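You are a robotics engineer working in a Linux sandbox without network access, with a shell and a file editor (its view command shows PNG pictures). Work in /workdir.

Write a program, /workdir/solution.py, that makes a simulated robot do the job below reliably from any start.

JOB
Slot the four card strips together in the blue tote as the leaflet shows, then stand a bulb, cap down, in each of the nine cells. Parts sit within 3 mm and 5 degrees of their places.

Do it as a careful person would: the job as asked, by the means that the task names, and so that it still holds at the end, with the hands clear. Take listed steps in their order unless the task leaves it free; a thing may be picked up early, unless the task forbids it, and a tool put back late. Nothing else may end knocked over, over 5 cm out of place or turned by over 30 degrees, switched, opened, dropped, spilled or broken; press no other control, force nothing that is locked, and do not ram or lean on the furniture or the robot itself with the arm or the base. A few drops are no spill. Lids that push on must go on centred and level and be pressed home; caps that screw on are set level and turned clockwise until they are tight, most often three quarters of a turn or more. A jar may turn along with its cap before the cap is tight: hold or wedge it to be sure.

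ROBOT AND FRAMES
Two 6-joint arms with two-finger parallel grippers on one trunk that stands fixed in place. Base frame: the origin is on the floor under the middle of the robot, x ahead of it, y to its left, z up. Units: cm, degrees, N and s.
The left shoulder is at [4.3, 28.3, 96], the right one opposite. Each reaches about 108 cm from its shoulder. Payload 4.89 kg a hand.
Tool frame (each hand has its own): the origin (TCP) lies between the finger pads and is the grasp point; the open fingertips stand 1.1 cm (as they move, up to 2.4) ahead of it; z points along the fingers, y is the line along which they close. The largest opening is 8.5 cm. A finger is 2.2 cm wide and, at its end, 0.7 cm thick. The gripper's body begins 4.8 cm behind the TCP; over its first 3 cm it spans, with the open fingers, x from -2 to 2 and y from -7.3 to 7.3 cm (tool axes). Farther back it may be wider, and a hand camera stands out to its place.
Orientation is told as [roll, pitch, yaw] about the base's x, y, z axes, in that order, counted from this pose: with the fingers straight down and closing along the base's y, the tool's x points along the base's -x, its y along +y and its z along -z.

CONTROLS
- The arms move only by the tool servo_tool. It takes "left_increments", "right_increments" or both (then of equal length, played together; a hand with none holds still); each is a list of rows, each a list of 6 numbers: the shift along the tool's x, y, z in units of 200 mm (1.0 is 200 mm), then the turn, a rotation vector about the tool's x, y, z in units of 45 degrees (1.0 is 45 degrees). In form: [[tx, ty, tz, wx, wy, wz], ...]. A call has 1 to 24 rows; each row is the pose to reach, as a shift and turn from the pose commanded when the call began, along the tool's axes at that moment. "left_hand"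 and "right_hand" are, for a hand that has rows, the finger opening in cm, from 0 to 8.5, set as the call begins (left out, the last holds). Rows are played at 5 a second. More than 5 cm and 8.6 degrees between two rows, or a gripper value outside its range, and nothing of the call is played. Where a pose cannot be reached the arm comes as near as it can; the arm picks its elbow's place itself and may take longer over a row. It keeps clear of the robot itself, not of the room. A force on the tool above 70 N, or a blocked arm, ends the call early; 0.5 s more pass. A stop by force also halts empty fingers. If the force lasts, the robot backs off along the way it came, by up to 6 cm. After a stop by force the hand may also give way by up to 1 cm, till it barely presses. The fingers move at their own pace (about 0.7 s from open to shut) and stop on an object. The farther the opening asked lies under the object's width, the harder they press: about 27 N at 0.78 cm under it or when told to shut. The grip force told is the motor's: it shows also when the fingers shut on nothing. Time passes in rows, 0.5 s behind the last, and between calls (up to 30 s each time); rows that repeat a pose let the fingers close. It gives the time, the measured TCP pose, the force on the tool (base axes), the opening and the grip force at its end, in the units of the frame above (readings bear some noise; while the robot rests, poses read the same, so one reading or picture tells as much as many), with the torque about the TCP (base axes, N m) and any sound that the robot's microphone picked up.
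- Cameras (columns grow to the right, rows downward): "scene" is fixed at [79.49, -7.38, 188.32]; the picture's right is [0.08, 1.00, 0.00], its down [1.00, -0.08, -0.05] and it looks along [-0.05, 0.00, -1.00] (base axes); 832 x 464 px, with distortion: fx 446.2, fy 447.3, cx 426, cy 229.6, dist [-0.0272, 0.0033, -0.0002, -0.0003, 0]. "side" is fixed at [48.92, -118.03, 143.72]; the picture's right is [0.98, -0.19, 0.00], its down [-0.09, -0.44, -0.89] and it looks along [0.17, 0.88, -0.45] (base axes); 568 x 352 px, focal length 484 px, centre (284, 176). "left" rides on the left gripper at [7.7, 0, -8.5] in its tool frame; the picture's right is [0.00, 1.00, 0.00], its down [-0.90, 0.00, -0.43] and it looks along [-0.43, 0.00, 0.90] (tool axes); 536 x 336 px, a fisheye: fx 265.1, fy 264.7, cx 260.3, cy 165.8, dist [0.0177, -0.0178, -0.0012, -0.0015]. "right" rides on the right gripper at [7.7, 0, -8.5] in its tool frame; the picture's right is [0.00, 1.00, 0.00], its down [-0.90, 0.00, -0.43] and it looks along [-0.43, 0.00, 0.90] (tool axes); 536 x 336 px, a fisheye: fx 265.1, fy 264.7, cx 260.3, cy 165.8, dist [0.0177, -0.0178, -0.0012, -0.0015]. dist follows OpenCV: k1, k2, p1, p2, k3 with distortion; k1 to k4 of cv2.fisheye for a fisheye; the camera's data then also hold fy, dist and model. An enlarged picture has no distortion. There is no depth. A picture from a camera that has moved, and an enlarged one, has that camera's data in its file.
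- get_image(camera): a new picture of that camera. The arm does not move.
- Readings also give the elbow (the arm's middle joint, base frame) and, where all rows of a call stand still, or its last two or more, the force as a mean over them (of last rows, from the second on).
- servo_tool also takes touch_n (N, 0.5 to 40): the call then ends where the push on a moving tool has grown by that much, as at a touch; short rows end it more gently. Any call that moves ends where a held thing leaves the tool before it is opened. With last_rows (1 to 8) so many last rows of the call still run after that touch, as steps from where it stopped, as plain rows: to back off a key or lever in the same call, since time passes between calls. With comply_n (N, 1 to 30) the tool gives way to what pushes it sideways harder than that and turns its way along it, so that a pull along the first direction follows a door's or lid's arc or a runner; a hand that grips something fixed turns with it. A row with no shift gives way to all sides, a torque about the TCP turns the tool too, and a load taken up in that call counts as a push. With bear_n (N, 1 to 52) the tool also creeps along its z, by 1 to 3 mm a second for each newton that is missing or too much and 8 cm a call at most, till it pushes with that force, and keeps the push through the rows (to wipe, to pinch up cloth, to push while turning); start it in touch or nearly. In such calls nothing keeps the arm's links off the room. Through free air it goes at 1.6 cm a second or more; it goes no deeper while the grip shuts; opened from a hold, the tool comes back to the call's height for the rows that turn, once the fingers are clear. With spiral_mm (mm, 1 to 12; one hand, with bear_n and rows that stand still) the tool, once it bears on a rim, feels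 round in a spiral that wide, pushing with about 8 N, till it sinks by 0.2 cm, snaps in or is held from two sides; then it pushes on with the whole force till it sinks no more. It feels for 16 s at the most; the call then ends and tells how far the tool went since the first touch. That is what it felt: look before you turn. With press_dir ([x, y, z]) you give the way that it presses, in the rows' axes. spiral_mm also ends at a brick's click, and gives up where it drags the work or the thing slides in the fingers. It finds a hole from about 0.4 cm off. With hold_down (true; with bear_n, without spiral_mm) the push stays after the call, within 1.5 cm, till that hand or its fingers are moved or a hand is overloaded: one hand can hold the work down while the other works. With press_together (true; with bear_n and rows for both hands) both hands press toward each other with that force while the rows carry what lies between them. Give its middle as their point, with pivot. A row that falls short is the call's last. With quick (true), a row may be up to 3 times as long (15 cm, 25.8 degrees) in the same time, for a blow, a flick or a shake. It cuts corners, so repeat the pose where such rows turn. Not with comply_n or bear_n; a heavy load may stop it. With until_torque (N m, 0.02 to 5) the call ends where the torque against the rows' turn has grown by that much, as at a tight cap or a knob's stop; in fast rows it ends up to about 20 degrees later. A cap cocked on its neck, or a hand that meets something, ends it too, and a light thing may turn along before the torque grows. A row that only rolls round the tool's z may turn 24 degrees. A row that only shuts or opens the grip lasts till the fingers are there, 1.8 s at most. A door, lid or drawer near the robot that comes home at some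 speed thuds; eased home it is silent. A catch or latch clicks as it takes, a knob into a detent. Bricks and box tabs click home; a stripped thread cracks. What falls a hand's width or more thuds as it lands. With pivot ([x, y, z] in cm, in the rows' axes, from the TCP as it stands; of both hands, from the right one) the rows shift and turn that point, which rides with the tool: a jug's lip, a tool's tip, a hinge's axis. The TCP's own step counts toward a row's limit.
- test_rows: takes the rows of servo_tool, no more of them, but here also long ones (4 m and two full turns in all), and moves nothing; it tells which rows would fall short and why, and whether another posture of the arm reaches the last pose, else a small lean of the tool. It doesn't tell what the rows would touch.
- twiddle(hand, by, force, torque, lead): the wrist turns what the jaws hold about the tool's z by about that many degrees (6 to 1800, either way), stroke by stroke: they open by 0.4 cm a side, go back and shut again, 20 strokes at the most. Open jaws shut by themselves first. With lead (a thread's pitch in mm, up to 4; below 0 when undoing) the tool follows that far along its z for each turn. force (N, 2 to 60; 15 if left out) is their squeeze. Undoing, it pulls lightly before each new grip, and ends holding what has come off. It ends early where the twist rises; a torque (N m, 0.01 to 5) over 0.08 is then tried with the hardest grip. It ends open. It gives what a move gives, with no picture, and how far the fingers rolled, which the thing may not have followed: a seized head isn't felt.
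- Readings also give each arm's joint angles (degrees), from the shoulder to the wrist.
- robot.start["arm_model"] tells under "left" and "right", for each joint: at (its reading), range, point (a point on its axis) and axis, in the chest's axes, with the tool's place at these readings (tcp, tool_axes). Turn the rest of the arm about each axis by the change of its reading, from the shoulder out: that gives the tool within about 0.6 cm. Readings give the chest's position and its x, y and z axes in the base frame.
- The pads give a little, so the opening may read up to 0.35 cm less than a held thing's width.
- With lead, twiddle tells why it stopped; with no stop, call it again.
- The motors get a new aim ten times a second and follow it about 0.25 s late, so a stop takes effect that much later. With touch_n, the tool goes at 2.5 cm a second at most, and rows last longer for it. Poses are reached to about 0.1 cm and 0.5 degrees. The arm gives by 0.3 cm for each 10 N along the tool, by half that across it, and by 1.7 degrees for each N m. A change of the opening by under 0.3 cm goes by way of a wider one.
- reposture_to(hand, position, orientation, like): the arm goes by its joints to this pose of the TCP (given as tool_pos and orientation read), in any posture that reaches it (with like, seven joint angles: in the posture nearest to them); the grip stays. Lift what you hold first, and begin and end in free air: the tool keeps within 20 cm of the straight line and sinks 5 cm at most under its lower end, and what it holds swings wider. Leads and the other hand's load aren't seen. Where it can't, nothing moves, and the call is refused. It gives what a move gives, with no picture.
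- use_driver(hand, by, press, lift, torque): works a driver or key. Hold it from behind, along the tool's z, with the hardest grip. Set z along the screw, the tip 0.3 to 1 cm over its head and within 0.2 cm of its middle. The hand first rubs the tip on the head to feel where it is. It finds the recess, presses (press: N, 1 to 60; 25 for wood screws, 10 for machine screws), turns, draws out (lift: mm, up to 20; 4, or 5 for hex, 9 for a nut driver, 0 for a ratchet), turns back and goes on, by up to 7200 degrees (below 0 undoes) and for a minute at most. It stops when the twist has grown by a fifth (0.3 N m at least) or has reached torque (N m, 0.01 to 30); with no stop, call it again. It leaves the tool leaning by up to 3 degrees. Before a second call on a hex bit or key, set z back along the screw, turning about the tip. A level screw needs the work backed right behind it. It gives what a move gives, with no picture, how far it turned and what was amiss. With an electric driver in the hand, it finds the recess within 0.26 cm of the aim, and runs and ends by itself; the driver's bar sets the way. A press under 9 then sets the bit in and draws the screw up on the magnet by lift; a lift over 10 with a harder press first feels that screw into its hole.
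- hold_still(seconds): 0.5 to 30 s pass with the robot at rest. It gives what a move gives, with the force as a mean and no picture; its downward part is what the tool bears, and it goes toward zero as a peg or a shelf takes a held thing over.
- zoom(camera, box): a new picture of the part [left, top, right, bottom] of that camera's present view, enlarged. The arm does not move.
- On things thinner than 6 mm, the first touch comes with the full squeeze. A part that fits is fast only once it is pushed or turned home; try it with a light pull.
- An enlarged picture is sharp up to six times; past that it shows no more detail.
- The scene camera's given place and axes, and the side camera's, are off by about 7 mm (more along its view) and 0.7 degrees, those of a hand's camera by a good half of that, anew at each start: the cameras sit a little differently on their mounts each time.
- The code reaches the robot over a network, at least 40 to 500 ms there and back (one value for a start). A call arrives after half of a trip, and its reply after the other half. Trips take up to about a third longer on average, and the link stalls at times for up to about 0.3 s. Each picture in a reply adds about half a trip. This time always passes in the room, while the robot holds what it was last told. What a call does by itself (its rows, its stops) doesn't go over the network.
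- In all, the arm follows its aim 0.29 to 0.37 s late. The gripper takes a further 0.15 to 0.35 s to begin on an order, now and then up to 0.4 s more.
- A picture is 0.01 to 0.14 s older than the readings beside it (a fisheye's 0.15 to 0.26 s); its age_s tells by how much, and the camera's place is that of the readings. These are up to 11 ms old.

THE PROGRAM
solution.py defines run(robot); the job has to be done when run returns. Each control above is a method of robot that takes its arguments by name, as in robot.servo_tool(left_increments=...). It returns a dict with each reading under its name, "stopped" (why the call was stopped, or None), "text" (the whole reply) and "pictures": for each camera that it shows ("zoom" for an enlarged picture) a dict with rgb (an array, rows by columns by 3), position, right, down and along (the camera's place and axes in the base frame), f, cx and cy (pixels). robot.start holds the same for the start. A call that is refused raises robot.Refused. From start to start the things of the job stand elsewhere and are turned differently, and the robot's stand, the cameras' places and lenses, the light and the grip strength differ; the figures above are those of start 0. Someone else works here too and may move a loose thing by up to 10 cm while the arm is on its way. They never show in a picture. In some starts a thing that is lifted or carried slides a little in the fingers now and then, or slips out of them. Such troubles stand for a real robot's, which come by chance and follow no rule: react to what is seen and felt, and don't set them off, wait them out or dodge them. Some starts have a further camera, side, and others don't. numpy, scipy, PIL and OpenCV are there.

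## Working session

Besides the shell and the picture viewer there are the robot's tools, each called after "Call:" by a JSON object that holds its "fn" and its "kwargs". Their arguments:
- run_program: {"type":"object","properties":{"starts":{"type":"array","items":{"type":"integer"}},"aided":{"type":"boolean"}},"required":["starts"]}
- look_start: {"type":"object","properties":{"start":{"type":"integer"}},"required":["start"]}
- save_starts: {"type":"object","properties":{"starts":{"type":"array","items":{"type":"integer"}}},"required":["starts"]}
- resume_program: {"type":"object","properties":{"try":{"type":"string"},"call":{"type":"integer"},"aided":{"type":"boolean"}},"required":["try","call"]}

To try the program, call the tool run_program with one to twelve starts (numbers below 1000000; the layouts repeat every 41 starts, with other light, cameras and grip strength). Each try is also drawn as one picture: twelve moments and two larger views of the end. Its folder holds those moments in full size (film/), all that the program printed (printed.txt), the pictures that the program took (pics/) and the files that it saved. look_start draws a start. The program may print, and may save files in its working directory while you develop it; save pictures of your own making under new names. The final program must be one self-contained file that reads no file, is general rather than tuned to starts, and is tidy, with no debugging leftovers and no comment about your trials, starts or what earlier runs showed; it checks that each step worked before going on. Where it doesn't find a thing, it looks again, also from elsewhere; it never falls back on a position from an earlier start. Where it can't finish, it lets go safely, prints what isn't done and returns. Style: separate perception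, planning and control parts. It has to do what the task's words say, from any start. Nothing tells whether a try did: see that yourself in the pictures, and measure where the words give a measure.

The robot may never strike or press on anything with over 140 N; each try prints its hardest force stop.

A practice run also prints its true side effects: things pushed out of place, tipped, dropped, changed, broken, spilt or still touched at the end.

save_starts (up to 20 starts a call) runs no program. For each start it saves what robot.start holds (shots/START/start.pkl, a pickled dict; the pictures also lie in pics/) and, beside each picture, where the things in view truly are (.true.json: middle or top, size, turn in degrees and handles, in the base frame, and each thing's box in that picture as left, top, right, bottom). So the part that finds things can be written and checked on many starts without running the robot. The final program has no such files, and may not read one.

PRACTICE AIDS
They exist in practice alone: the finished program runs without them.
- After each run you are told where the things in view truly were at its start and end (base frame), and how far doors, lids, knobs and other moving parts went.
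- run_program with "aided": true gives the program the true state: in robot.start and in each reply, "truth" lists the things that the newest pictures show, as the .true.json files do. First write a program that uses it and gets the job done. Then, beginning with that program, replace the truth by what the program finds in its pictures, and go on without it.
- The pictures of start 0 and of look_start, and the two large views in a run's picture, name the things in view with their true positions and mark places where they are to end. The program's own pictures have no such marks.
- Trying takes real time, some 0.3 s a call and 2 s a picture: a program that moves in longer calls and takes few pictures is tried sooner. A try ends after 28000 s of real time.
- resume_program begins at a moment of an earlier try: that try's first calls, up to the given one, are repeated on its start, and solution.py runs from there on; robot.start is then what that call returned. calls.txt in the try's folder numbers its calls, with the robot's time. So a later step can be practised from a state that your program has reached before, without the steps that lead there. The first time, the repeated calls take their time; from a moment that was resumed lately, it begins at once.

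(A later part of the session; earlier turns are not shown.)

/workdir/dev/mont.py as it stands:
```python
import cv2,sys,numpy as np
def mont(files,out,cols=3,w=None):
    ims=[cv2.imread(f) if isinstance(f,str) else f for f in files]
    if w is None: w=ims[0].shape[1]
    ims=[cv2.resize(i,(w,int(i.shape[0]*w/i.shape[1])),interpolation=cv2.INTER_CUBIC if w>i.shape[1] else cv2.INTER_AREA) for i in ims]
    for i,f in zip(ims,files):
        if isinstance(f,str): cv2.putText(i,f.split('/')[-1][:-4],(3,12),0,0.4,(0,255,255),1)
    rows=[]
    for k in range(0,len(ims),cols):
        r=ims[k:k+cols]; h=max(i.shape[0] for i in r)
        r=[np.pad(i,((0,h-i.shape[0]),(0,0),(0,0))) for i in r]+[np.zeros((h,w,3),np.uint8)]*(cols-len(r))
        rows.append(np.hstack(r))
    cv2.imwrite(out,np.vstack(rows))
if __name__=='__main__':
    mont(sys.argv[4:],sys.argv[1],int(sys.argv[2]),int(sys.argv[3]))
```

```bash
cd /workdir; cat src/i_handling.py src/j_job.py; cat dev/trace.py dev/rec.py dev/drop.py dev/ed.py dev/lg.sh
```

```text
# ======================================================================================
# Control: taking and putting
# ======================================================================================

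class Handler:
    """Takes things and puts them, and checks each step."""

    def __init__(self, rig):
        self.rig, self.world = rig, rig.world

    def take(self, take):
        rig, world, arm, thing = self.rig, self.world, self.rig.arms[take.hand], take.thing
        arm.grip(take.pinch.opening)
        rig.travel(arm, backed(thing.pose @ take.grasp, BACK_OFF))
        if rig.heard_fall() or not still_there(thing, [rig.look(arm.hand)], world.solids(thing)):
            world.remove(thing)
            raise Setback('the thing to be taken is no longer in its place')
        rig.make_way(arm, (thing.pose @ take.grasp)[None])
        world.remove(thing)
        self.close_in(arm, take)
        arm.move(raised(arm.hand, arm.aim, place(arm.aim)[2] + freeing_lift(thing, world.solids())), step=1.0)

    @staticmethod
    def close_in(arm, take):
        """Come up to a thing along the fingers, and seize it."""
        tool = take.thing.pose @ take.grasp
        arm.move(backed(tool, 5))
        if arm.move(tool, step=0.5, rest=1, touch=4 if take.pinch.slack else 10):
            if gap(arm.pose, tool) > take.pinch.slack:
                raise Setback('the fingers met something on their way')
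            arm.move(backed(arm.aim, 0.25), rest=1)
        arm.seize(take.thing, take.pinch)

    def nudge(self, nudge):
        """Shift a strip with the shut fingertips."""
        arm = self.rig.arms[nudge.hand]
        arm.grip(0.0)
        self.rig.travel(arm, lifted(nudge.tool, BACK_OFF))
        self.rig.make_way(arm, np.stack([nudge.tool, shift(nudge.way) @ nudge.tool]))
        arm.move(lifted(nudge.tool, 3))
        touched = arm.move(lifted(nudge.tool, -1.5 * nudge.bears), step=0.3, touch=3)
        if touched != nudge.bears or gap(arm.pose, nudge.tool) > 1.5:
            raise Setback('the fingertips did not come down as planned')
        stroke = between(arm.aim, shift(nudge.way) @ arm.aim, 22)
        if nudge.bears:
            arm.play(stroke, bear_n=3, press_dir=(-arm.aim[2, :3]).tolist())
        else:
            arm.play(stroke, touch_n=5)
        arm.move(lifted(arm.aim, BACK_OFF))

    def see_load(self, arm, views):
        """See how the load sits in the fingers."""
        thing, support = refit_held(arm.carried(), arm.pose, views, self.world.solids())
        if support < 0.4:
            raise Setback('the held thing was not seen clearly')
        arm.load = thing.at(inverse(arm.pose) @ thing.pose) if isinstance(thing, Strip) else held(thing, arm.pose)

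    def hand_over(self, giver):
        """Pass a strip to the other hand, which takes it by its top edge."""
        rig, taker = self.rig, giver.partner
        taker.grip(FACES.opening)
        for _ in range(3):
            plan = plan_hand_over(giver.hand, giver.load, giver.pinch.span, rig.aims(), self.world)
            if plan is None:
                self.set_down(giver)
                raise Setback('the strip can be neither put in nor passed on')
            offer, grasp = plan
            rig.travel(giver, offer)
            expected = giver.carried().pose @ grasp
            rig.travel(taker, backed(expected, BACK_OFF))
            self.see_load(giver, [rig.look(hand) for hand in HANDS])
            if is_near(giver.carried().pose @ grasp, expected, 1.0, 8):
                self.close_in(taker, Take(taker.hand, giver.carried(), grasp, FACES))
                giver.release(min(giver.pinch.span + 2, WIDE_OPEN))
                giver.move(backed(giver.aim, BACK_OFF))
                return
        raise Setback('the held thing does not stay still in the fingers')

    def set_down(self, arm):
        """Lower the load onto a clear place of the table and let go."""
        for pose in plan_set_down(arm.hand, arm.load, arm.aim, self.world)[:1]:
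            self.rig.travel(arm, lifted(pose, 5))
            arm.move(lifted(pose, -1), step=0.5, touch=3)
            arm.release(arm.pinch.opening)
            arm.move(backed(arm.aim, BACK_OFF), step=1.0)

    def check_load(self, arm, put):
        """See how the load sits in the fingers and where its tray stands. Returns the put, brought up to date."""
        tools = put.poses @ inverse(arm.load.pose)
        middle = apply(arm.pose @ arm.load.pose, arm.load.balls()[:, :3]).mean(0)
        views = self.rig.watch(arm, middle - Z, np.concatenate([tools, backed(tools[-1:], BACK_OFF)]))
        self.see_load(arm, views)
        if put.tray is None:
            return put
        before = put.tray.pose
        if fit(put.tray, views, flat(0.3, 0.7), (0.8, 0.4, 0.2, 0.12), self.world.contents() + self.rig.loads()) < 0.45:
            put.tray.pose = before
            raise Setback('a tray is no longer in its place')
        return put._replace(poses=put.tray.pose @ inverse(before) @ put.poses)

    def hover(self, arm, plan):
        """Bring the load over its place until a check finds it there. Returns the put."""
        for _ in range(4):
            put = plan()
            if put is None:
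                raise Setback('there is no way to put the held thing')
            self.rig.travel(arm, put.poses[0] @ inverse(arm.load.pose))
            put = self.check_load(arm, put)
            if is_near(arm.carried().pose, put.poses[0], 0.6, 4):
                return put
        raise Setback('the held thing does not stay still in the fingers')

    def put_strip(self, arm):
        world = self.world
        for _ in range(4):
            put = self.hover(arm, lambda: (plan_strip_put(arm.hand, arm.load, arm.aim, world) or [None])[0])
            if self.insert_strip(arm, put.poses @ inverse(arm.load.pose)):
                break
        else:
            raise Setback('the strip does not go into its grooves')
        strip = arm.load.at(put.poses[-1])
        arm.release(STRIP_RELEASE)
        arm.move(backed(arm.aim, BACK_OFF), rest=2)
        if not is_home(strip, self.rig.watch(arm, place(strip.pose) + 2 * Z, arm.aim[None]), world.solids()):
            raise Setback('the strip is not home')
        world.grooves.add(put.key)

    @staticmethod
    def insert_strip(arm, tools):
        """Lead the strip into its grooves. Where it catches, lift it out again and return False."""
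        arm.move(tools[0])
        if not arm.move(tools[1], step=0.4, touch=5):
            arm.move(*tools[2:4], step=0.2)
            arm.move(tools[4], lifted(tools[5], -0.3), step=0.4, touch=12)
            if place(arm.pose - tools[5])[2] < 0.4:
                return True
        arm.move(lifted(arm.aim, place(tools[0] - arm.aim)[2]), step=1.0)
        return False

    def put_bulb(self, arm):
        world = self.world

        def plan():
            puts = (plan_bulb_put(kind, arm.hand, arm.load, arm.aim, world) for kind in BULB_LEANS)
            return next(filter(None, puts), None)

        for attempt in range(4):
            put = self.hover(arm, plan)
            if self.seat_bulb(arm, *put.poses @ inverse(arm.load.pose), attempt):
                break
        else:
            raise Setback('the bulb does not go into its place')
        bulb = arm.load.at(put.poses[-1])
        arm.release(BULB_RELEASE if put.tray is world.tote else GLOBE.opening)
        arm.move(backed(arm.aim, 2), step=0.6)
        arm.move(backed(arm.aim, BACK_OFF - 2), rest=2)
        if not still_there(bulb, [self.rig.look(arm.hand)], world.solids()):
            raise Setback('the bulb did not stay where it was put')
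        world.add_bulb(bulb)

    @staticmethod
    def seat_bulb(arm, top, home, attempt):
        """Lower the bulb until it bears on the floor. Where its cap meets a socket's rim, try just beside;
        if that fails too, lift it out again and return False."""
        arm.move(top)
        if not arm.move(lifted(home, 3.0), step=0.5, touch=5):
            for offset in np.vstack([np.zeros(3), 0.13 * apply(turn(Z, 45 * attempt), circle(4))]):
                aim = shift(offset) @ home
                if offset.any():
                    arm.move(lifted(aim, 2.9), step=0.5)
                touched = arm.move(lifted(aim, -0.6), step=0.25, touch=3)
                height = place(arm.pose - home)[2]
                if touched and height < 0.35:
                    return True
                if not 1.6 < height < 2.8:
                    break
        arm.move(lifted(arm.aim, place(top - arm.aim)[2]), step=1.0)
        return False


# ======================================================================================
# The job
# ======================================================================================

class Job:
    MOST_STEPS, MOST_SETBACKS, MOST_NUDGES, MOST_PUT_TRIES = 100, 16, 10, 3

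    def __init__(self, robot):
        self.world = World()
        self.rig = Rig(robot, self.world)
        self.scout, self.handler = Scout(self.rig), Handler(self.rig)
        self.inspected = False
        self.nudges, self.put_tries = [], 0

    def step(self):
        """Do the next thing that the state of the world calls for."""
        world, rig = self.world, self.rig
        loaded = [arm for arm in rig.arms.values() if arm.load]
        self.inspected, self.put_tries = False, self.put_tries if loaded else 0
        if not world.surveyed or not world.left_to_do():
            self.scout.survey()
            self.inspected = True
        elif loaded:
            self.put(loaded[0])
        elif rig.heard_fall():
            world.surveyed = False
        elif world.open_grooves():
            self.take_strip(world.open_grooves()[0][0])
        else:
            self.take_bulb()

    def put(self, arm):
        """Put a load where it belongs. One that keeps giving trouble is set down, to be taken afresh."""
        self.put_tries += 1
        if self.put_tries > self.MOST_PUT_TRIES:
            self.put_tries, self.world.surveyed = 0, False
            self.handler.set_down(arm)
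        elif isinstance(arm.load, Bulb):
            self.handler.put_bulb(arm)
        elif plan_strip_put(arm.hand, arm.load, arm.aim, self.world):
            self.handler.put_strip(arm)
        else:
            self.handler.hand_over(arm)

    def take_strip(self, colour):
        """A stray strip comes first, as it may lie on the others or in their way."""
        world, aims = self.world, self.rig.aims()
        strips = [strip for strip in world.strips if strip.colour == colour]
        strays = [strip for strip in strips if strip.stray]
        take = plan_strip_take(strays or strips, aims, world)
        for strip in strays or strips:
            take = take or plan_strip_rescue(strip, aims, world)
        if take:
            self.handler.take(take)
            return
        nudge = plan_nudge(strays[0], world, self.nudges) if strays and len(self.nudges) < self.MOST_NUDGES else None
        if nudge is None:
            raise Setback(f'no {colour} strip can be taken')
        self.nudges.append((place(strays[0].pose), nudge.way))
        self.handler.nudge(nudge)
        world.surveyed = False

    def take_bulb(self):
        take = plan_next_bulb(self.rig.aims(), self.world)
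        if take is None:
            raise Setback('no bulb can be taken')
        if take.thing.sure:
            self.handler.take(take)
        else:
            self.scout.look_closer(take.thing)

    def withdraw(self):
        """Lift both hands clear of whatever they are at."""
        self.world.surveyed = False
        for arm in self.rig.arms.values():
            if place(arm.aim)[2] < TABLE + 14:
                if arm.load is None:
                    arm.move(backed(arm.aim, 4), step=1.0)
                arm.move(raised(arm.hand, arm.aim, TABLE + (19 if arm.load else 15)), step=1.5)

    def work(self):
        setbacks, troubled = 0, False
        for _ in range(self.MOST_STEPS):
            try:
                if troubled:
                    troubled = False
                    self.withdraw()
                self.step()
            except Setback as setback:
                print(f'Setback: {setback}.')
                setbacks, troubled = setbacks + 1, True
            if setbacks > self.MOST_SETBACKS or (self.inspected and not self.world.left_to_do()):
                return

    def finish(self):
        """Let go of whatever is still held, and take both hands off the table."""
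        for arm in self.rig.arms.values():
            try:
                if arm.load:
                    self.handler.set_down(arm)
                self.rig.park(arm)
            except Setback as setback:
                print(f'Setback: {setback}.')


def run(robot):
    job = Job(robot)
    job.work()
    job.finish()
    left = job.world.left_to_do()
    print(f'Not done: {left}.' if left else 'Done: four strips and nine bulbs are in the tote.')


# ---- development tracing ----
import functools as _ft, sys as _sys
_LOG = []; _REC = [None]
def _now(): return _REC[0].now() if _REC[0] else (0, 0)
def _say(*a):
    _LOG.append('%3d %6.1f ' % _now() + ' '.join(str(x) for x in a))
def _true_of(thing):
    T = (_REC[0].truth if _REC[0] else None) or []
    if isinstance(thing, Strip): name, c = thing.colour + ' partition', place(thing.pose)
    elif isinstance(thing, Bulb): name, c = 'pearl', place(thing.pose) - 1.97 * thing.pose[:3, 2]
    else: name, c = {'Tote': 'tote', 'Carrier': 'carrier', 'Holder': 'holder', 'Leaflet': 'xx'}[type(thing).__name__], place(thing.pose) + Z * {'Tote': 2.8, 'Carrier': 1.4}.get(type(thing).__name__, 1.3)
    T = [t for t in T if name in t['name']]
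    if not T: return ''
    t = min(T, key=lambda t: np.linalg.norm(np.array(t['centre']) - c))
    return f"err {c - t['centre']} true yaw {t['yaw']} tilt {t.get('tilt')}"
def _show(thing):
    if thing is None: return 'None'
    return f"{getattr(thing, 'colour', type(thing).__name__)} {place(thing.pose)} yaw {heading(thing.pose):.1f} tilt {angle(thing.pose[:3, 2], Z):.1f} {_true_of(thing)}"
def _wrap(owner, name, before=None, after=None):
    f = owner[name] if isinstance(owner, dict) else getattr(owner, name)
    @_ft.wraps(f)
    def g(*a, **k):
        if before: before(*a, **k)
        t = _time.process_time()
        try: r = f(*a, **k)
        except Setback as e:
            if not getattr(e, 'said', 0): _say('SETBACK in', name, e); e.said = 1
            raise
        if after: after(r, *a, **k)
        if _time.process_time() - t > 4 and isinstance(owner, dict): _say('   slow', name, round(_time.process_time() - t, 1))
        return r
    if isinstance(owner, dict): owner[name] = g
    else: setattr(owner, name, g)
def _world(r, self):
    w = self.world
    _say('SURVEY grooves', sorted(w.grooves), 'cells', len(w.cells), 'bulbs', len(w.bulbs), 'strips', len(w.strips))
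    for t in [w.tote, w.carrier, w.holder] + w.strips + w.bulbs: _say('    ', _show(t), '' if getattr(t, 'sure', True) else 'unsure')
_G = globals()
_wrap(Scout, 'survey', after=_world)
_wrap(Scout, 'look_closer', after=lambda r, s, b: _say('closer', _show(b)))
_wrap(Handler, 'take', before=lambda s, t: _say('TAKE', t.hand, _show(t.thing), place(t.grasp), 'tool tilt %.0f lean %.0f open %.1f' % (angle(-(t.thing.pose @ t.grasp)[:3, 2], Z), angle(-t.grasp[:3, 2], Z), t.pinch.opening)))
_wrap(Handler, 'put_strip', after=lambda r, s, a: _say('PUT strip', sorted(s.world.grooves)))
_wrap(Handler, 'put_bulb', after=lambda r, s, a: _say('PUT bulb', len(s.world.cells)))
_wrap(Handler, 'check_load', after=lambda r, s, a, p: _say('  check', type(p.tray).__name__, p.key, 'off', untwist(inverse(r.poses[0]) @ a.carried().pose), 'tray moved', place(r.poses[-1] - p.poses[-1])))
_wrap(_G, 'refit_held', after=lambda r, t, *a: _say('  held %.2f' % r[1], untwist(inverse(t.pose) @ r[0].pose), _show(r[0])))
_wrap(_G, 'still_there', after=lambda r, t, *a: _say('  there', r, _show(t)))
_wrap(Arm, 'follow', after=lambda r, s, path, step=4, rest=0, touch=None: _say('   follow', s.hand, 'touched' if r else 'free', 'left', place(path[-1] - s.pose), 'F', s.force) if touch else None)
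_wrap(Job, 'step')
for _n in ('find_bulbs', 'plan_next_bulb', 'plan_strip_take', 'find_racked_strips', 'plan_strip_rescue', 'plan_route', 'plan_nudge'): _wrap(_G, _n)
_wrap(_G, 'find_stray_strip', after=lambda r, c, m, v, w: _say('  stray', c, m, [x.i for x in v], _show(r)))
_wrap(_G, 'plan_hand_over', after=lambda r, g, load, *a: _say('  hand over', g, r and (place(r[0]), 'tilts %.0f %.0f' % (angle(r[0][:3, 2], -Z), angle((r[0] @ load.pose @ r[1])[:3, 2], -Z)), place(r[1]))))
_wrap(Handler, 'nudge', before=lambda s, d: _say('NUDGE', d.hand, place(d.tool), d.way, d.bears, 'tilt %.0f' % angle(d.tool[:3, 2], -Z)))
_wrap(Handler, 'hand_over', after=lambda r, s, g: _say('HANDED'))
_wrap(Handler, 'set_down', before=lambda s, a: _say('SET DOWN'))
_wrap(Arm, 'seize', after=lambda r, s, t, p: _say('  seized', s.width))
_fit = fit
def fit(thing, views, *a, **k):
    p = thing.pose; r = _fit(thing, views, *a, **k); who = _sys._getframe(1).f_code.co_name
    if who not in ('find_bulbs', 'refit_held', 'find_tote', 'calibrate', '<genexpr>', 'locate_stands', '<lambda>', '<listcomp>', 'settle_strip', 'find_holder'): _say('   fit', who, type(thing).__name__, '%.2f' % r, untwist(inverse(p) @ thing.pose))
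    return r
_run = run
def run(robot):
    rec = _REC[0] = robot if isinstance(robot, Rec) else Rec(robot)
    try: _run(rec)
    except _Stop as e: _say('STOP', e); print('STOP', e)
    except Exception: _LOG.append(_tb.format_exc()); print(_tb.format_exc()[-600:])
    if rec is not robot:
        rec.save(); open('log.txt', 'w').write('\n'.join(_LOG) + '\n')
    print('calls %d t %.0f' % rec.now())
_CASES = []; _STATES = []
def _plain(t): return None if t is None else (type(t).__name__, getattr(t, 'colour', None), t.pose.copy(), getattr(t, 'stray', False))
def _views(vs): return [(v.i, v.cam, v.mount.copy(), v.blockers.boxes, v.blockers.balls) for v in vs]
def _tagview(r, s, picture, camera): r.i, r.cam = _now()[0], camera
_wrap(Rig, 'view', after=_tagview)
_wrap(_G, 'refit_held', before=lambda t, tool, vs, b: _CASES.append(('held', _now()[0], _plain(t), tool, _views(vs), (b.boxes, b.balls))))
_wrap(_G, 'still_there', before=lambda t, vs, b: _CASES.append(('there', _now()[0], _plain(t), None, _views(vs), (b.boxes, b.balls))))
def _snap(job):
    w = job.world
    return dict(i=_now()[0], things={k: _plain(getattr(w, k)) for k in ('tote', 'carrier', 'holder', 'leaflet')}, strips=[_plain(t) for t in w.strips], bulbs=[_plain(t) for t in w.bulbs],
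                grooves=set(w.grooves), cells=set(w.cells), spots=w.spots, surveyed=w.surveyed, mounts={k: m.copy() for k, m in job.rig.mounts.items()},
                arms={h: (a.aim, a.opening, _plain(a.load)) for h, a in job.rig.arms.items()})
class _Stop(Exception): pass
def _before_step(job):
    _STATES.append(_snap(job)); S = [l[11:] for l in _LOG if 'SETBACK' in l]
    if len(S) > 2 and len(set(S[-3:])) == 1 and not any('PUT' in l for l in _LOG[[k for k, l in enumerate(_LOG) if 'SETBACK' in l][-3]:]): raise _Stop('same setback three times')
_wrap(Job, 'step', before=_before_step)
_save = Rec.save
def _save_all(s): _save(s); _pk.dump((_CASES, _STATES), open('cases.pkl', 'wb'))
Rec.save = _save_all
_wrap(_G, 'is_home', before=lambda t, vs, b: _CASES.append(('home', _now()[0], _plain(t), None, _views(vs), (b.boxes, b.balls))))


# ---- development recorder ----
import pickle as _pk, time as _time, traceback as _tb
class Rec:
    def __init__(s, robot):
        s.r = robot; s.start = robot.start; s.Refused = robot.Refused; s.log = [('start', {}, dict(robot.start), '')]; s.tag = ''; s.truth = robot.start.get('truth'); s.t = 0
    def __getattr__(s, name):
        def call(**k):
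            r = getattr(s.r, name)(**k); s.log.append((name, k, dict(r), s.tag)); s.t = r.get('t', s.t)
            if r.get('truth'): s.truth = r['truth']
            return r
        return call
    def now(s): return len(s.log) - 1, s.t
    def save(s): _pk.dump(s.log, open('calls.pkl', 'wb'))
np.set_printoptions(precision=2, suppress=True, linewidth=160)


# ---- development: drop strips on purpose, and stop when they are all home ----
_follow = Arm.follow; _DROPS = {'left': 4, 'rng': None, 'at': None}
def _dropping(s, path, step=4.0, rest=0, touch=None):
    d = _DROPS
    if d['rng'] is None: d['rng'] = np.random.default_rng(int(abs(s.robot.start['left_contact_force'][0] * 977 + s.robot.start['right_tool_pos'][0] * 1e4)))
    if isinstance(s.load, Strip) and d['left'] and step == 3.0 and gap(s.aim, path[-1]) > 10 and s.pinch is FACES and d['at'] != len(_WORLD[0].grooves):
        d['left'] -= 1; d['at'] = len(_WORLD[0].grooves); k = int(d['rng'].uniform(0.02, 1) * (len(path) - 2)) + 1
        _follow(s, path[:k], step); _say('DROP at', k, 'of', len(path), place(s.carried().pose)); s.grip(1.2)
    return _follow(s, path, step, rest, touch)
Arm.follow = _dropping
_WORLD = [None]
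def _strips_only(job):
    _WORLD[0] = job.world
    if len(job.world.grooves) == 4: raise _Stop('strips home')
_wrap(Job, 'step', before=_strips_only)
Scout.locate_bulbs = lambda self, scene, views: self.world.sort_bulbs(find_bulbs([scene] + views[-2:], self.world))
def sub(path, old, new):
    path='/workdir/src/'+[f for f in __import__('os').listdir('/workdir/src') if f.startswith(path)][0]
    s=open(path).read(); assert s.count(old)==1,(path,old,s.count(old)); open(path,'w').write(s.replace(old,new))
def cut(path, first, last, new):
    """Replace from the start of `first` up to (not including) `last`."""
    path='/workdir/src/'+[f for f in __import__('os').listdir('/workdir/src') if f.startswith(path)][0]
    s=open(path).read(); assert s.count(first)==1,(path,first,s.count(first)); a=s.index(first); b=s.index(last,a+1) if last else len(s); open(path,'w').write(s[:a]+new+s[b:])
#!/bin/bash
# short view of a run's log: lg.sh RUN [first line] [last line]
grep -E "TAKE|SETBACK|DROP|NUDGE|HANDED|PUT|STOP|SET DOWN|stray|seized|SURVEY|Error|hand over" /workdir/runs/$1/log.txt | sed -E 's/true yaw [-0-9.]+ //; s/ +/ /g; s/\[[0-9, ]+\] //' | cut -c1-${W:-165} | sed -n "${2:-1},${3:-200}p"
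```

```bash
cd /workdir/dev; cat lib.py t_home.py t_rescue.py replay.py; for s in 1 10; do echo == $s; W=150 ./lg.sh 013_start$s; done
```

```text
"""Load the source parts into one namespace, plus helpers for looking at data."""
import glob,pickle,json,sys,time
for _f in sorted(glob.glob('/workdir/src/*.py')): exec(compile(open(_f).read(),_f,'exec'))
sys.path.insert(0,'/workdir/dev'); sys.path.insert(0,'/workdir')
from mont import mont
np.set_printoptions(precision=2,suppress=True,linewidth=170)
def start(s): return pickle.load(open(f'/workdir/shots/{s}/start.pkl','rb'))
def truth(s):
    out=[]
    for f in glob.glob(f'/workdir/shots/{s}/pics/*.true.json'):
        for t in json.load(open(f))['things']:
            if not any(o['name']==t['name'] and o['centre']==t['centre'] for o in out): out.append(t)
    return out
def draw(view,things,k=2,blockers=None,crop=True,coarse=False,pad=25):
    im=cv2.resize((view.rgb[...,::-1]*255).clip(0,255).astype(np.uint8),None,fx=k,fy=k,interpolation=cv2.INTER_CUBIC); U=[]
    for t in things:
        if not hasattr(t,'outline'): continue
        p,n,c=visible_outline(t,view,blockers or Solids(),coarse)
        for u in (view.project(p)+.5)*k-.5: cv2.circle(im,tuple((u*8).round().astype(int)),8,(0,0,255),-1,cv2.LINE_AA,3); U.append(u)
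    if crop and U:
        a=np.maximum(np.min(U,0)-pad*k,0).astype(int); b=(np.max(U,0)+pad*k).astype(int); im=im[a[1]:b[1],a[0]:b[0]].copy()
    return im
def draw_balls(im,view,balls,k=1,col=(0,0,255)):
    for b in balls:
        u=(view.project(b[:3])+.5)*k-.5; r=b[3]/view.pixel(b[:3])*k
        if np.abs(u).max()<5000 and r<2000: cv2.circle(im,tuple(u.round().astype(int)),int(r),col,1,cv2.LINE_AA)
    return im
def bgr(view,k=1): return cv2.resize((view.rgb[...,::-1]*255).clip(0,255).astype(np.uint8),None,fx=k,fy=k,interpolation=cv2.INTER_CUBIC)
import os
def named(T,n): return [t for t in T if n in t['name']]
def calls(run): return pickle.load(open(f'/workdir/runs/{run}/calls.pkl','rb'))
def arms_of(reply):
    class R: start=reply
    return {h:Arm(R,h) for h in HANDS}
def views_of(run):
    """All pictures of a recorded run: (tag, camera, view, truth, call index), and the mounts."""
    log=calls(run); mounts={c:np.zeros(6) for c in log[0][2]['pictures']}; out=[]; last=log[0][2]
    for i,(n,k,r,tag) in enumerate(log):
        if 'left_tool_pos' in r: last=r
        if n in ('get_image','zoom'):
            c=k['camera']; v=View(r['pictures'][c if n=='get_image' else 'zoom'],mounts[c]); A=arms_of(last)
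            v.blockers=A['left'].solids()+A['right'].solids(); v.tag,v.cam,v.truth,v.i,v.arms,v.zoomed=tag,c,r.get('truth'),i,A,n=='zoom'; out.append(v)
    return out,mounts
RUNS=[f'008_start{s}' for s in (0,2,3,7,10,11,12,14)]
def calibrated(run):
    V,M=views_of(run); sc=[v for v in V if v.tag=='scene']; tv=[v for v in V if v.tag=='tote']
    tote=find_tote(sc)
    fit(tote,tv,flat(3,3),(2.5,1.5,1,.5),mounts=[M['left'],M['right']],mount_spread=[.3]*6)
    sup=fit(tote,tv,flat(1,1),(.4,.25,.15,.1),mounts=[M['left'],M['right']],mount_spread=[.4]*6)
    sup2=fit(tote,[v for v in V if v.tag in('scene','scene_bulbs')],np.zeros(6),(3,2,1,.5,.3,.2),mounts=[M['scene']],mount_spread=[.7,.7,1.2,.7,.7,.7])
    return V,M,tote,sup,sup2
def show(ims,cols=2,w=700):
    ims=[np.rot90(i).copy() if i.shape[0]>1.6*i.shape[1] else i for i in ims]; mont(ims,'/workdir/view/m.png',cols,w)
def unplain(p):
    if p is None: return None
    return Strip(p[1],p[2].copy(),*p[3:]) if p[0]=='Strip' else globals()[p[0]](p[2].copy())
def cases(run,kind):
    log=calls(run); C,_=pickle.load(open(f'/workdir/runs/{run}/cases.pkl','rb')); out=[]
    for k,i,t,tool,vs,b in C:
        if k!=kind: continue
        V=[]; T=[]
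        for j,cam,m,bx,bl in vs:
            r=log[j][2]; v=View(r['pictures'].get('zoom') or r['pictures'][cam],m); v.blockers=Solids(bx,bl); v.i,v.cam=j,cam; V.append(v); T+=r.get('truth') or []
        out.append((i,unplain(t),tool,V,Solids(*b),T))
    return out
def states(run): return pickle.load(open(f'/workdir/runs/{run}/cases.pkl','rb'))[1]
def world_of(st):
    w=World()
    for k,p in st['things'].items(): setattr(w,k,unplain(p))
    w.strips=[unplain(p) for p in st['strips']]; w.bulbs=[unplain(p) for p in st['bulbs']]; w.grooves,w.cells,w.spots,w.surveyed=set(st['grooves']),set(st['cells']),st['spots'],st['surveyed']; return w
def views_in(run,a,b):
    """Views of calls a..b with the mounts of the next snapshot."""
    log=calls(run); S=states(run); st=next((s for s in S if s['i']>=b),S[-1]); out=[]; last=log[0][2]
    for i,(n,k,r,tag) in enumerate(log[:b+1]):
        if 'left_tool_pos' in r: last=r
        if n in ('get_image','zoom') and i>=a:
            c=k['camera']; v=View(r['pictures'][c if n=='get_image' else 'zoom'],st['mounts'].get(c,np.zeros(6))); A=arms_of(last)
            v.blockers=A['left'].solids()+A['right'].solids(); v.cam,v.truth,v.i=c,r.get('truth'),i; out.append(v)
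    return out,world_of(st)
from lib import *
def true_home(t,T):
    T=named(T,t.colour); return any(np.linalg.norm(place(t.pose)-b['centre'])<.5 and b['tilt']<3 for b in T)
def probe(t,V,B):
    seen=t.at(t.pose); sup=fit(seen,V,[0.1,0.1,1,0.5,3,0.3],(1.0,0.5,0.25,0.12),B)
    rise=apply(inverse(t.pose)@seen.pose,np.outer([-1,1],X)*t.half[0])[:,2]
    return seen,sup,rise,colour_share(seen,V,B)
if __name__=='__main__':
  ims=[]; neg=[]
  for run in sys.argv[1:]:
    for i,t,_,V,B,T in cases(run,'home'):
        th=true_home(t,T); seen,sup,rise,sh=probe(t,V,B); ok=is_home(t,V,B)
        if th or ok: print(run,i,t.colour,len(V),'true',th,'ok',ok,'%.2f'%sup,rise,'%.2f'%sh)
        else: neg.append((round(sup,2),round(sh,2)))
        if th and not ok: ims+=[draw(v,[seen],3,B,pad=10) for v in V[:2]]
  print('neg',sorted(neg)[-8:])
  if ims: show(ims[:8],2,800)
from lib import *
def rescue(w,s):
    t=time.time(); aims={h:parked(h) for h in HANDS}; take=plan_strip_take([s],aims,w) or plan_strip_rescue(s,aims,w)
    if take: return f"take {take.hand} {place(take.grasp)} {take.pinch.opening} tilt {angle((s.pose@take.grasp)[:3,2],-Z):.0f} {time.time()-t:.0f}s"
    n=plan_nudge(s,w,[]); return (n and f"nudge {n.hand} {place(n.tool)} {n.way} {n.bears} tilt {angle(n.tool[:3,2],-Z):.0f}",round(time.time()-t))
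if __name__=='__main__':
    for run,i in (('012_start33',117),('012_start1',45),('012_start0',46),('012_start10',93)):
        S=states(run); w=world_of([s for s in S if s['i']==i][0]); first=world_of(S[1])
        w.strips=[s for s in w.strips if s.colour=='white']+[s for s in first.strips if s.colour=='brown']
        s=[x for x in w.strips if x.stray][0]; print(run,place(s.pose),rescue(w,s))
"""Replay a recorded try offline with the present source, up to where it diverges."""
import lib
from lib import *
for _f in ('rec','trace'): exec(compile(open(f'/workdir/dev/{_f}.py').read(),_f,'exec'),lib.__dict__)
from lib import *
class Diverged(BaseException): pass
class Tape:
    Refused=RuntimeError
    def __init__(s,run,stop=None,loose=False): s.log=calls(run); s.start=s.log[0][2]; s.i=0; s.stop=stop; s.loose=loose
    def __getattr__(s,name):
        def call(**k):
            s.i+=1
            if s.i>=len(s.log) or (s.stop and s.i>s.stop): raise Diverged(f'end at {s.i}')
            n,kk,r,_=s.log[s.i]
            if n!=name or (not s.loose and (set(k)!=set(kk) or any(np.shape(k[x])!=np.shape(kk[x]) or ('incr' in x and np.abs(np.array(k[x])-kk[x]).max()>.03) for x in k))): raise Diverged(f'diverged at {s.i}: {name} {list(k)} vs {n} {list(kk)}')
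            return r
        return call
def replay(run,stop=None,loose=False):
    """Returns the job as it stood at the end, and the local variables of the frames at that moment."""
    rec=lib.Rec(Tape(run,stop,loose)); lib._REC[0]=rec; lib._LOG.clear(); job=Job(rec); frames={}
    try: job.work()
    except (Diverged,Exception) as e:
        print(e if isinstance(e,Diverged) else lib._tb.format_exc()); tb=e.__traceback__
        while tb: frames[tb.tb_frame.f_code.co_name]=tb.tb_frame.f_locals; tb=tb.tb_next
    return job,frames
if __name__=='__main__':
    replay(sys.argv[1],int(sys.argv[2]) if len(sys.argv)>2 else None); print('\n'.join(lib._LOG[-int(sys.argv[3]) if len(sys.argv)>3 else 0:]))
== 1
 26 67.6 SURVEY grooves [] cells 0 bulbs 9 strips 4
 26 67.6 TAKE left white [75.67 42.47 78.14] yaw 10.9 tilt 0.1 err [-0.03 0.07 0.04] tilt 0 [0. 0. 2.38] tool tilt 0 lean 0 open 3.0
 32 96.4 seized 0.27
 34 99.8 DROP at 8 of 65 [75.72 42.48 87.52]
 35 101.8 SETBACK in put_strip the left hand lost what it held
 51 136.8 SURVEY grooves [] cells 0 bulbs 9 strips 4
 51 136.8 TAKE left white [75.68 42.45 78.13] yaw 11.3 tilt 0.1 err [-0.12 0.05 0.03] tilt 0 [0. 0. 2.38] tool tilt 0 lean 0 open 3.0
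 57 155.2 seized 0.26
 71 185.2 PUT strip [('white', -1)]
 71 185.2 TAKE left white [77.55 32.61 78.09] yaw 10.8 tilt 0.1 err [-0.05 0.01 -0.01] tilt 0 [0. 0. 2.38] tool tilt 0 lean 0 open 3.0
 77 197.5 seized 0.27
 79 202.3 DROP at 43 of 47 [76.38 10.93 89.18]
 80 204.0 SETBACK in put_strip the left hand lost what it held
 96 242.2 stray white [77.06 35.09 74. ] None
 96 242.2 slow find_stray_strip 18.9
104 283.6 stray white [ 58. -32. 76.] None
104 283.6 slow find_stray_strip 14.6
110 310.2 stray white [58. -8. 76.] None
110 310.2 slow find_stray_strip 14.4
117 342.3 stray white [75.52 7.28 74. ] white [76.28 10.88 80.5 ] yaw 168.5 tilt 11.3 err [-0.12 -0.02 -0. ] tilt 11
117 342.3 slow find_stray_strip 14.2
117 342.3 SURVEY grooves [('white', -1)] cells 0 bulbs 8 strips 3
117 342.3 TAKE left white [76.28 10.88 80.5 ] yaw 168.5 tilt 11.3 err [-0.12 -0.02 -0. ] tilt 11 [0. 0. 2.38] tool tilt 11 lean 0 open 3.0
123 377.2 seized 0.29
136 401.1 PUT strip [('white', -1), ('white', 1)]
136 401.1 TAKE left brown [76.6 37.55 78.09] yaw 10.8 tilt 0.1 err [-0.1 0.05 -0.01] tilt 0 [0. 0. 2.38] tool tilt 0 lean 0 open 3.0
142 414.0 seized 0.29
144 418.6 DROP at 44 of 103 [77.79 25.8 89.12]
145 420.1 SETBACK in put_strip the left hand lost what it held
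162 460.4 stray brown [77.05 35.09 74. ] brown [75.46 22.54 77.05] yaw 175.2 tilt 48.4 err [-0.14 0.04 0.05] tilt 49
162 460.4 slow find_stray_strip 16.8
162 460.4 SURVEY grooves [('white', -1), ('white', 1)] cells 0 bulbs 10 strips 2
162 460.4 hand over left (array([54., 16., 93.]), 'tilts 45 47', array([-7. , 0. , 2.38]))
162 460.4 TAKE left brown [75.46 22.54 77.05] yaw 175.2 tilt 48.4 err [-0.14 0.04 0.05] tilt 49 [10. -0.88 0. ] tool tilt 42 lean 90 open 7.4
168 503.7 seized 6.62
170 508.1 hand over left (array([54., 8., 93.]), 'tilts 45 47', array([-1.5 , 0. , 2.38]))
177 528.3 seized 0.27
179 531.7 HANDED
193 561.4 PUT strip [('brown', 1), ('white', -1), ('white', 1)]
193 561.4 TAKE left brown [78.52 27.7 78.08] yaw 10.8 tilt 0.0 err [-0.08 0. -0.02] tilt 0 [0. 0. 2.38] tool tilt 0 lean 0 open 3.0
200 579.3 seized 0.3
202 582.9 DROP at 14 of 69 [78.15 26.65 89.18]
203 584.4 SETBACK in put_strip the left hand lost what it held
218 617.9 stray brown [77.05 35.1 74. ] brown [78.14 26.61 79.92] yaw 12.9 tilt 0.3 err [-0.06 0.01 0.02] tilt 0
218 617.9 slow find_stray_strip 16.4
218 617.9 SURVEY grooves [('brown', 1), ('white', -1), ('white', 1)] cells 0 bulbs 9 strips 1
218 617.9 TAKE left brown [78.14 26.61 79.92] yaw 12.9 tilt 0.3 err [-0.06 0.01 0.02] tilt 0 [0. 0. 2.38] tool tilt 0 lean 0 open 3.0
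224 656.2 seized 0.29
239 687.7 SETBACK in put_strip the strip is not home
257 732.2 stray brown [77.05 35.11 74. ] None
257 732.2 slow find_stray_strip 17.5
263 766.9 stray brown [75.56 7.26 74. ] None
263 766.9 slow find_stray_strip 13.3
263 766.9 SURVEY grooves [('brown', 1), ('white', -1), ('white', 1)] cells 0 bulbs 9 strips 0
263 766.9 SETBACK in step no brown strip can be taken
269 800.8 SURVEY grooves [('brown', -1), ('brown', 1), ('white', -1), ('white', 1)] cells 0 bulbs 9 strips 0
269 800.8 STOP strips home
== 10
 26 60.2 SURVEY grooves [] cells 0 bulbs 10 strips 4
 26 60.2 TAKE left white [77.55 42.28 78.1 ] yaw -10.7 tilt 0.1 err [-0.05 0.08 0. ] tilt 0 [0. 0. 2.38] tool tilt 0 lean 0 open 3.0
 32 89.4 seized 0.3
 34 92.3 DROP at 9 of 88 [77.52 42.3 87.76]
 35 93.6 SETBACK in put_strip the left hand lost what it held
 50 123.2 SURVEY grooves [] cells 0 bulbs 9 strips 4
 50 123.2 TAKE left white [77.72 42.41 78.08] yaw -10.6 tilt 0.2 err [ 0.02 0.11 -0.02] tilt 0 [0. 0. 2.38] tool tilt 0 lean 0 open 3.0
 56 144.9 seized 0.31
 69 169.3 PUT strip [('white', -1)]
 69 169.3 TAKE left white [75.72 32.44 78.08] yaw -10.6 tilt 0.2 err [ 0.02 -0.06 -0.02] tilt 0 [0. 0. 2.38] tool tilt 0 lean 0 open 3.0
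 75 179.8 seized 0.27
 77 183.1 DROP at 24 of 74 [77.37 27.74 89.13]
 78 184.3 SETBACK in put_strip the left hand lost what it held
 94 218.4 stray white [76.21 34.92 74. ] None
 94 218.4 slow find_stray_strip 16.5
102 256.1 stray white [ 84. -20. 76.] None
102 256.1 slow find_stray_strip 14.2
110 289.6 stray white [81.99 6.91 74. ] None
110 289.6 slow find_stray_strip 14.7
110 289.6 SURVEY grooves [('white', -1)] cells 0 bulbs 10 strips 2
110 289.6 SETBACK in step no white strip can be taken
124 341.9 stray white [76.21 34.92 74. ] None
124 341.9 slow find_stray_strip 18.9
132 383.6 stray white [ 84. -20. 76.] None
132 383.6 slow find_stray_strip 14.5
139 412.9 stray white [81.99 6.88 74. ] None
139 412.9 slow find_stray_strip 15.6
139 412.9 SURVEY grooves [('white', -1)] cells 0 bulbs 9 strips 2
139 412.9 SETBACK in step no white strip can be taken
154 468.2 stray white [76.21 34.92 74. ] white [78.06 27.76 79.81] yaw 168.2 tilt 12.7 err [0.06 0.06 0.01] tilt 13
154 468.2 slow find_stray_strip 19.3
154 468.2 SURVEY grooves [('white', -1)] cells 0 bulbs 10 strips 3
154 468.2 TAKE left white [78.06 27.76 79.81] yaw 168.2 tilt 12.7 err [0.06 0.06 0.01] tilt 13 [-9.24 0. 2.33] tool tilt 7 lean 20 open 3.0
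161 514.5 seized 0.26
162 517.1 SETBACK in follow the left hand lost what it held
181 554.4 stray white [76.22 34.93 74. ] white [78.3 27.95 79.7 ] yaw 168.3 tilt 12.4 err [ 0.1 0.15 -0. ] tilt 12
181 554.4 slow find_stray_strip 17.9
181 554.4 SURVEY grooves [('white', -1)] cells 0 bulbs 9 strips 3
181 554.4 TAKE left white [78.3 27.95 79.7 ] yaw 168.3 tilt 12.4 err [ 0.1 0.15 -0. ] tilt 12 [-9.24 0. 2.33] tool tilt 8 lean 20 open 3.0
187 593.0 seized 0.32
201 621.6 PUT strip [('white', -1), ('white', 1)]
201 621.6 TAKE left brown [76.64 37.37 78.07] yaw -10.6 tilt 0.2 err [-0.06 -0.13 -0.03] tilt 0 [0. 0. 2.38] tool tilt 0 lean 0 open 3.0
207 632.6 seized 0.29
210 642.1 DROP at 118 of 120 [85.85 5.46 87.66]
211 643.4 SETBACK in put_strip the left hand lost what it held
227 677.9 stray brown [76.22 34.94 74. ] None
227 677.9 slow find_stray_strip 16.3
233 710.4 stray brown [82.11 6.9 74. ] brown [85.86 5.44 81.05] yaw 70.6 tilt 7.4 err [0.06 0.24 0.05] tilt 7
233 710.4 slow find_stray_strip 14.6
233 710.4 SURVEY grooves [('white', -1), ('white', 1)] cells 0 bulbs 9 strips 2
233 710.4 TAKE left brown [85.86 5.44 81.05] yaw 70.6 tilt 7.4 err [0.06 0.24 0.05] tilt 7 [0. 0. 2.38] tool tilt 7 lean 0 open 3.0
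239 744.9 seized 0.25
253 768.6 SETBACK in put_strip the strip is not home
271 806.4 SURVEY grooves [('brown', 1), ('white', -1), ('white', 1)] cells 0 bulbs 9 strips 1
271 806.4 TAKE left brown [74.81 27.52 78.12] yaw -10.7 tilt 0.3 err [ 0.01 -0.08 0.02] tilt 0 [0. 0. 2.38] tool tilt 0 lean 0 open 3.0
277 827.0 seized 0.3
279 831.5 DROP at 57 of 91 [77.01 15.64 89.22]
280 832.9 SETBACK in put_strip the left hand lost what it held
296 865.1 stray brown [76.22 34.95 74. ] brown [76.73 16.06 83.51] yaw 105.9 tilt 7.1 err [0.13 0.16 0.01] tilt 7
296 865.1 slow find_stray_strip 15.8
296 865.1 SURVEY grooves [('brown', 1), ('white', -1), ('white', 1)] cells 0 bulbs 9 strips 1
296 865.1 TAKE left brown [76.73 16.06 83.51] yaw 105.9 tilt 7.1 err [0.13 0.16 0.01] tilt 7 [0. 0. 2.38] tool tilt 7 lean 0 open 3.0
302 902.2 seized 0.28
324 940.9 SETBACK in put_strip the strip is not home
340 977.5 stray brown [76.22 34.96 74. ] None
340 977.5 slow find_stray_strip 16.9
346 1009.2 stray brown [82.35 6.7 74. ] None
346 1009.2 slow find_stray_strip 13.6
346 1009.2 SURVEY grooves [('brown', 1), ('white', -1), ('white', 1)] cells 0 bulbs 9 strips 0
346 1009.2 SETBACK in step no brown strip can be taken
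352 1042.8 SURVEY grooves [('brown', -1), ('brown', 1), ('white', -1), ('white', 1)] cells 0 bulbs 8 strips 0
352 1042.8 STOP strips home
```

```bash
cd /workdir/dev; for s in 24 36; do echo == $s; W=150 ./lg.sh 013_start$s | grep -v slow; done
```

```text
== 24
 26 66.1 SURVEY grooves [] cells 0 bulbs 9 strips 4
 26 66.1 TAKE left white [81.26 48.32 78.06] yaw 0.0 tilt 0.0 err [ 0.06 0.12 -0.04] tilt 0 [-0.13 0. 2.36] tool tilt 10 lean 10 open 3.0
 32 95.6 seized 0.27
 34 101.3 DROP at 109 of 113 [92.05 12.06 89.17]
 35 103.2 SETBACK in put_strip the left hand lost what it held
 50 135.0 SURVEY grooves [('white', -1)] cells 0 bulbs 9 strips 3
 50 135.0 TAKE left white [81.25 38.29 78.03] yaw -0.0 tilt 0.1 err [ 0.05 0.09 -0.07] tilt 0 [0. 0. 2.38] tool tilt 0 lean 0 open 3.0
 56 154.2 seized 0.28
 58 157.8 DROP at 29 of 92 [81.91 31.76 89.2 ]
 59 159.6 SETBACK in put_strip the left hand lost what it held
 74 192.0 stray white [81.26 40.84 74. ] white [79.65 27.61 74.15] yaw 1.3 tilt 89.5 err [0.05 0.11 0.05] tilt 90
 74 192.0 SURVEY grooves [('white', -1)] cells 0 bulbs 9 strips 3
 74 192.0 NUDGE left [93.24 27.91 77.13] [-3.8 -0.08 0. ] True tilt 0
 96 276.5 stray white [81.26 40.85 74. ] white [76.92 27.7 74.16] yaw 0.2 tilt 90.3 err [0.02 0.1 0.06] tilt 90
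 96 276.5 SURVEY grooves [('white', -1)] cells 0 bulbs 9 strips 3
 96 276.5 hand over left (array([54., 16., 93.]), 'tilts 45 45', array([7.38, 0. , 2.28]))
 96 276.5 TAKE left white [76.92 27.7 74.16] yaw 0.2 tilt 90.3 err [0.02 0.1 0.06] tilt 90 [-10. 0.88 0. ] tool tilt 0 lean 90 open 7.4
103 318.7 seized 6.6
105 322.0 hand over left (array([54., 16., 93.]), 'tilts 45 45', array([7.38, 0. , 2.28]))
113 340.4 seized 0.3
115 343.6 HANDED
127 365.1 SETBACK in put_strip the strip is not home
145 406.6 SURVEY grooves [('white', -1), ('white', 1)] cells 0 bulbs 9 strips 2
145 406.6 TAKE left brown [81.25 43.31 78. ] yaw 0.0 tilt 0.2 err [ 0.05 0.01 -0.1 ] tilt 0 [0.13 0. 2.36] tool tilt 10 lean 10 open 3.0
151 425.0 seized 0.28
153 429.5 DROP at 48 of 127 [84.02 31.1 89.19]
154 430.7 SETBACK in put_strip the left hand lost what it held
169 462.8 stray brown [81.26 40.87 74. ] None
175 494.6 stray brown [92. 30. 76.] None
182 523.1 stray brown [88.49 10.88 74. ] None
182 523.1 SURVEY grooves [('white', -1), ('white', 1)] cells 0 bulbs 9 strips 1
182 523.1 TAKE left brown [81.24 33.27 78.03] yaw 0.0 tilt 0.1 err [ 0.04 -0.13 -0.07] tilt 0 [0. 0. 2.38] tool tilt 0 lean 0 open 3.0
185 547.1 SETBACK in take the thing to be taken is no longer in its place
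201 582.4 stray brown [81.27 40.87 74. ] brown [81.22 33.53 78.11] yaw 0.0 tilt 0.3 err [0.02 0.13 0.01] tilt 0
201 582.4 stray brown [81.27 40.87 74. ] None
207 623.2 stray brown [92. 30. 76.] None
214 651.4 stray brown [88.51 10.91 74. ] None
214 651.4 SURVEY grooves [('white', -1), ('white', 1)] cells 0 bulbs 9 strips 1
214 651.4 TAKE left brown [81.22 33.53 78.11] yaw 0.0 tilt 0.3 err [0.02 0.13 0.01] tilt 0 [0. 0. 2.38] tool tilt 0 lean 0 open 3.0
219 684.7 SETBACK in take the fingers met something on their way
237 724.4 stray brown [81.28 40.88 74. ] brown [81.27 33.48 78.11] yaw -0.8 tilt 3.3 err [0.07 0.08 0.01] tilt 3
237 724.4 stray brown [81.28 40.88 74. ] None
244 768.2 stray brown [92. 30. 76.] None
251 794.9 stray brown [88.48 10.9 74. ] None
251 794.9 SURVEY grooves [('white', -1), ('white', 1)] cells 0 bulbs 9 strips 1
251 794.9 TAKE left brown [81.27 33.48 78.11] yaw -0.8 tilt 3.3 err [0.07 0.08 0.01] tilt 3 [0. 0. 2.38] tool tilt 3 lean 0 open 3.0
256 827.0 SETBACK in take the fingers met something on their way
273 862.2 stray brown [81.28 40.89 74. ] None
273 862.2 stray brown [81.28 40.89 74. ] None
279 904.3 stray brown [92. 34. 76.] None
279 904.3 stray brown [92. 34. 76.] None
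285 946.2 stray brown [88.51 10.89 74. ] None
285 946.2 stray brown [88.51 10.89 74. ] None
285 946.2 SURVEY grooves [('white', -1), ('white', 1)] cells 0 bulbs 9 strips 0
285 946.2 SETBACK in step no brown strip can be taken
299 1008.8 stray brown [81.28 40.9 74. ] None
299 1008.8 stray brown [81.28 40.9 74. ] None
305 1050.0 stray brown [92. 34. 76.] None
305 1050.0 stray brown [92. 34. 76.] None
311 1088.1 stray brown [88.49 10.92 74. ] None
311 1088.1 stray brown [88.49 10.92 74. ] None
311 1088.1 SURVEY grooves [('white', -1), ('white', 1)] cells 0 bulbs 9 strips 0
311 1088.1 SETBACK in step no brown strip can be taken
326 1152.2 stray brown [81.28 40.9 74. ] None
326 1152.2 stray brown [81.28 40.9 74. ] None
332 1193.8 stray brown [92. 34. 76.] None
332 1193.8 stray brown [92. 34. 76.] None
338 1230.2 stray brown [88.49 10.94 74. ] None
338 1230.2 stray brown [88.49 10.94 74. ] None
338 1230.2 SURVEY grooves [('white', -1), ('white', 1)] cells 0 bulbs 9 strips 0
338 1230.2 SETBACK in step no brown strip can be taken
338 1230.2 STOP same setback three times
== 36
 26 64.9 SURVEY grooves [] cells 0 bulbs 9 strips 4
 26 64.9 TAKE left white [76.27 40.04 78.07] yaw -31.9 tilt 0.2 err [ 0.07 0.04 -0.03] tilt 0 [0. 0. 2.38] tool tilt 0 lean 0 open 3.0
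 32 93.4 seized 0.28
 34 97.6 DROP at 41 of 75 [77.13 22.69 89.06]
 35 99.3 SETBACK in put_strip the left hand lost what it held
 51 136.7 stray white [72.31 33.69 74. ] white [75.34 20.27 81.02] yaw 126.4 tilt 107.2 err [ 0.04 -0.03 0.12] tilt 107
 51 136.7 SURVEY grooves [] cells 0 bulbs 8 strips 4
 51 136.7 hand over left (array([54., 24., 93.]), 'tilts 45 45', array([-7. , 0. , 2.38]))
 51 136.7 TAKE left white [75.34 20.27 81.02] yaw 126.4 tilt 107.2 err [ 0.04 -0.03 0.12] tilt 107 [ 6.5 -0.88 0. ] tool tilt 19 lean 90 open 7.4
 57 176.8 seized 6.63
 59 180.1 hand over left (array([54., 24., 93.]), 'tilts 45 45', array([-1.5 , 0. , 2.38]))
 67 199.7 seized 0.27
 69 202.8 HANDED
 83 232.2 SETBACK in put_strip the strip is not home
100 270.6 SURVEY grooves [('white', -1)] cells 0 bulbs 9 strips 3
100 270.6 TAKE left white [70.95 31.56 78.05] yaw -32.0 tilt 0.3 err [-0.05 -0.24 -0.05] tilt 3 [0. 0. 2.38] tool tilt 0 lean 0 open 3.0
106 288.3 seized 0.27
108 292.0 DROP at 28 of 67 [71.04 23.08 89.03]
109 293.7 SETBACK in put_strip the left hand lost what it held
125 328.7 stray white [72.32 33.7 74. ] white [68.1 20.67 80.75] yaw 131.5 tilt 106.8 err [ 0.1 -0.03 0.05] tilt 107
125 328.7 SURVEY grooves [('white', -1)] cells 0 bulbs 9 strips 3
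125 328.7 hand over left (array([54., 24., 93.]), 'tilts 45 45', array([-7. , 0. , 2.38]))
125 328.7 TAKE left white [68.1 20.67 80.75] yaw 131.5 tilt 106.8 err [ 0.1 -0.03 0.05] tilt 107 [ 0. -0.88 0. ] tool tilt 17 lean 90 open 7.4
131 364.5 seized 6.59
133 367.4 hand over left (array([54., 24., 93.]), 'tilts 45 45', array([7. , 0. , 2.38]))
140 383.7 seized 0.29
142 387.0 HANDED
157 418.9 SETBACK in put_strip the strip is not home
174 458.6 SURVEY grooves [('white', -1), ('white', 1)] cells 0 bulbs 9 strips 2
174 458.6 TAKE left brown [73.61 35.81 78.05] yaw -32.0 tilt 0.2 err [-0.19 -0.39 -0.05] tilt 0 [0. 0. 2.38] tool tilt 0 lean 0 open 3.0
180 475.9 seized 0.31
182 478.6 DROP at 4 of 125 [73.82 36.29 83.99]
183 479.9 SETBACK in put_strip the left hand lost what it held
200 514.8 SURVEY grooves [('white', -1), ('white', 1)] cells 0 bulbs 9 strips 2
200 514.8 TAKE left brown [73.85 36.23 78.1 ] yaw -32.0 tilt 0.3 err [ 0.05 0.03 -0. ] tilt 0 [0. 0. 2.38] tool tilt 0 lean 0 open 3.0
206 536.7 seized 0.31
221 566.3 PUT strip [('brown', -1), ('white', -1), ('white', 1)]
221 566.3 TAKE left brown [68.29 27.32 78.07] yaw -32.0 tilt 0.2 err [-0.21 -0.38 -0.03] tilt 0 [0. 0. 2.38] tool tilt 0 lean 0 open 3.0
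227 577.5 seized 0.26
229 581.2 DROP at 43 of 82 [71.3 18.74 89.09]
230 582.8 SETBACK in put_strip the left hand lost what it held
247 622.3 stray brown [72.31 33.7 74. ] brown [73.02 19.33 76.84] yaw 4.9 tilt 33.7 err [0.12 0.03 0.04] tilt 35
247 622.3 SURVEY grooves [('brown', -1), ('white', -1), ('white', 1)] cells 0 bulbs 9 strips 1
247 622.3 NUDGE left [60.36 18.23 78.7 ] [5.78 0.5 0. ] False tilt 0
268 700.2 stray brown [72.3 33.71 74. ] brown [75.48 20.76 74.29] yaw 5.1 tilt 92.3 err [ 0.08 -0.04 0.19] tilt 90
268 700.2 SURVEY grooves [('brown', -1), ('white', -1), ('white', 1)] cells 0 bulbs 9 strips 1
268 700.2 SETBACK in step no brown strip can be taken
282 763.3 stray brown [72.3 33.71 74. ] brown [75.47 20.77 74.21] yaw 5.1 tilt 91.5 err [ 0.07 -0.03 0.11] tilt 90
282 763.3 SURVEY grooves [('brown', -1), ('white', -1), ('white', 1)] cells 0 bulbs 9 strips 1
282 763.3 SETBACK in step no brown strip can be taken
297 824.5 stray brown [72.3 33.72 74. ] brown [75.5 20.75 74.28] yaw 5.1 tilt 92.0 err [ 0.1 -0.05 0.18] tilt 90
297 824.5 SURVEY grooves [('brown', -1), ('white', -1), ('white', 1)] cells 0 bulbs 9 strips 1
297 824.5 SETBACK in step no brown strip can be taken
297 824.5 STOP same setback three times
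```

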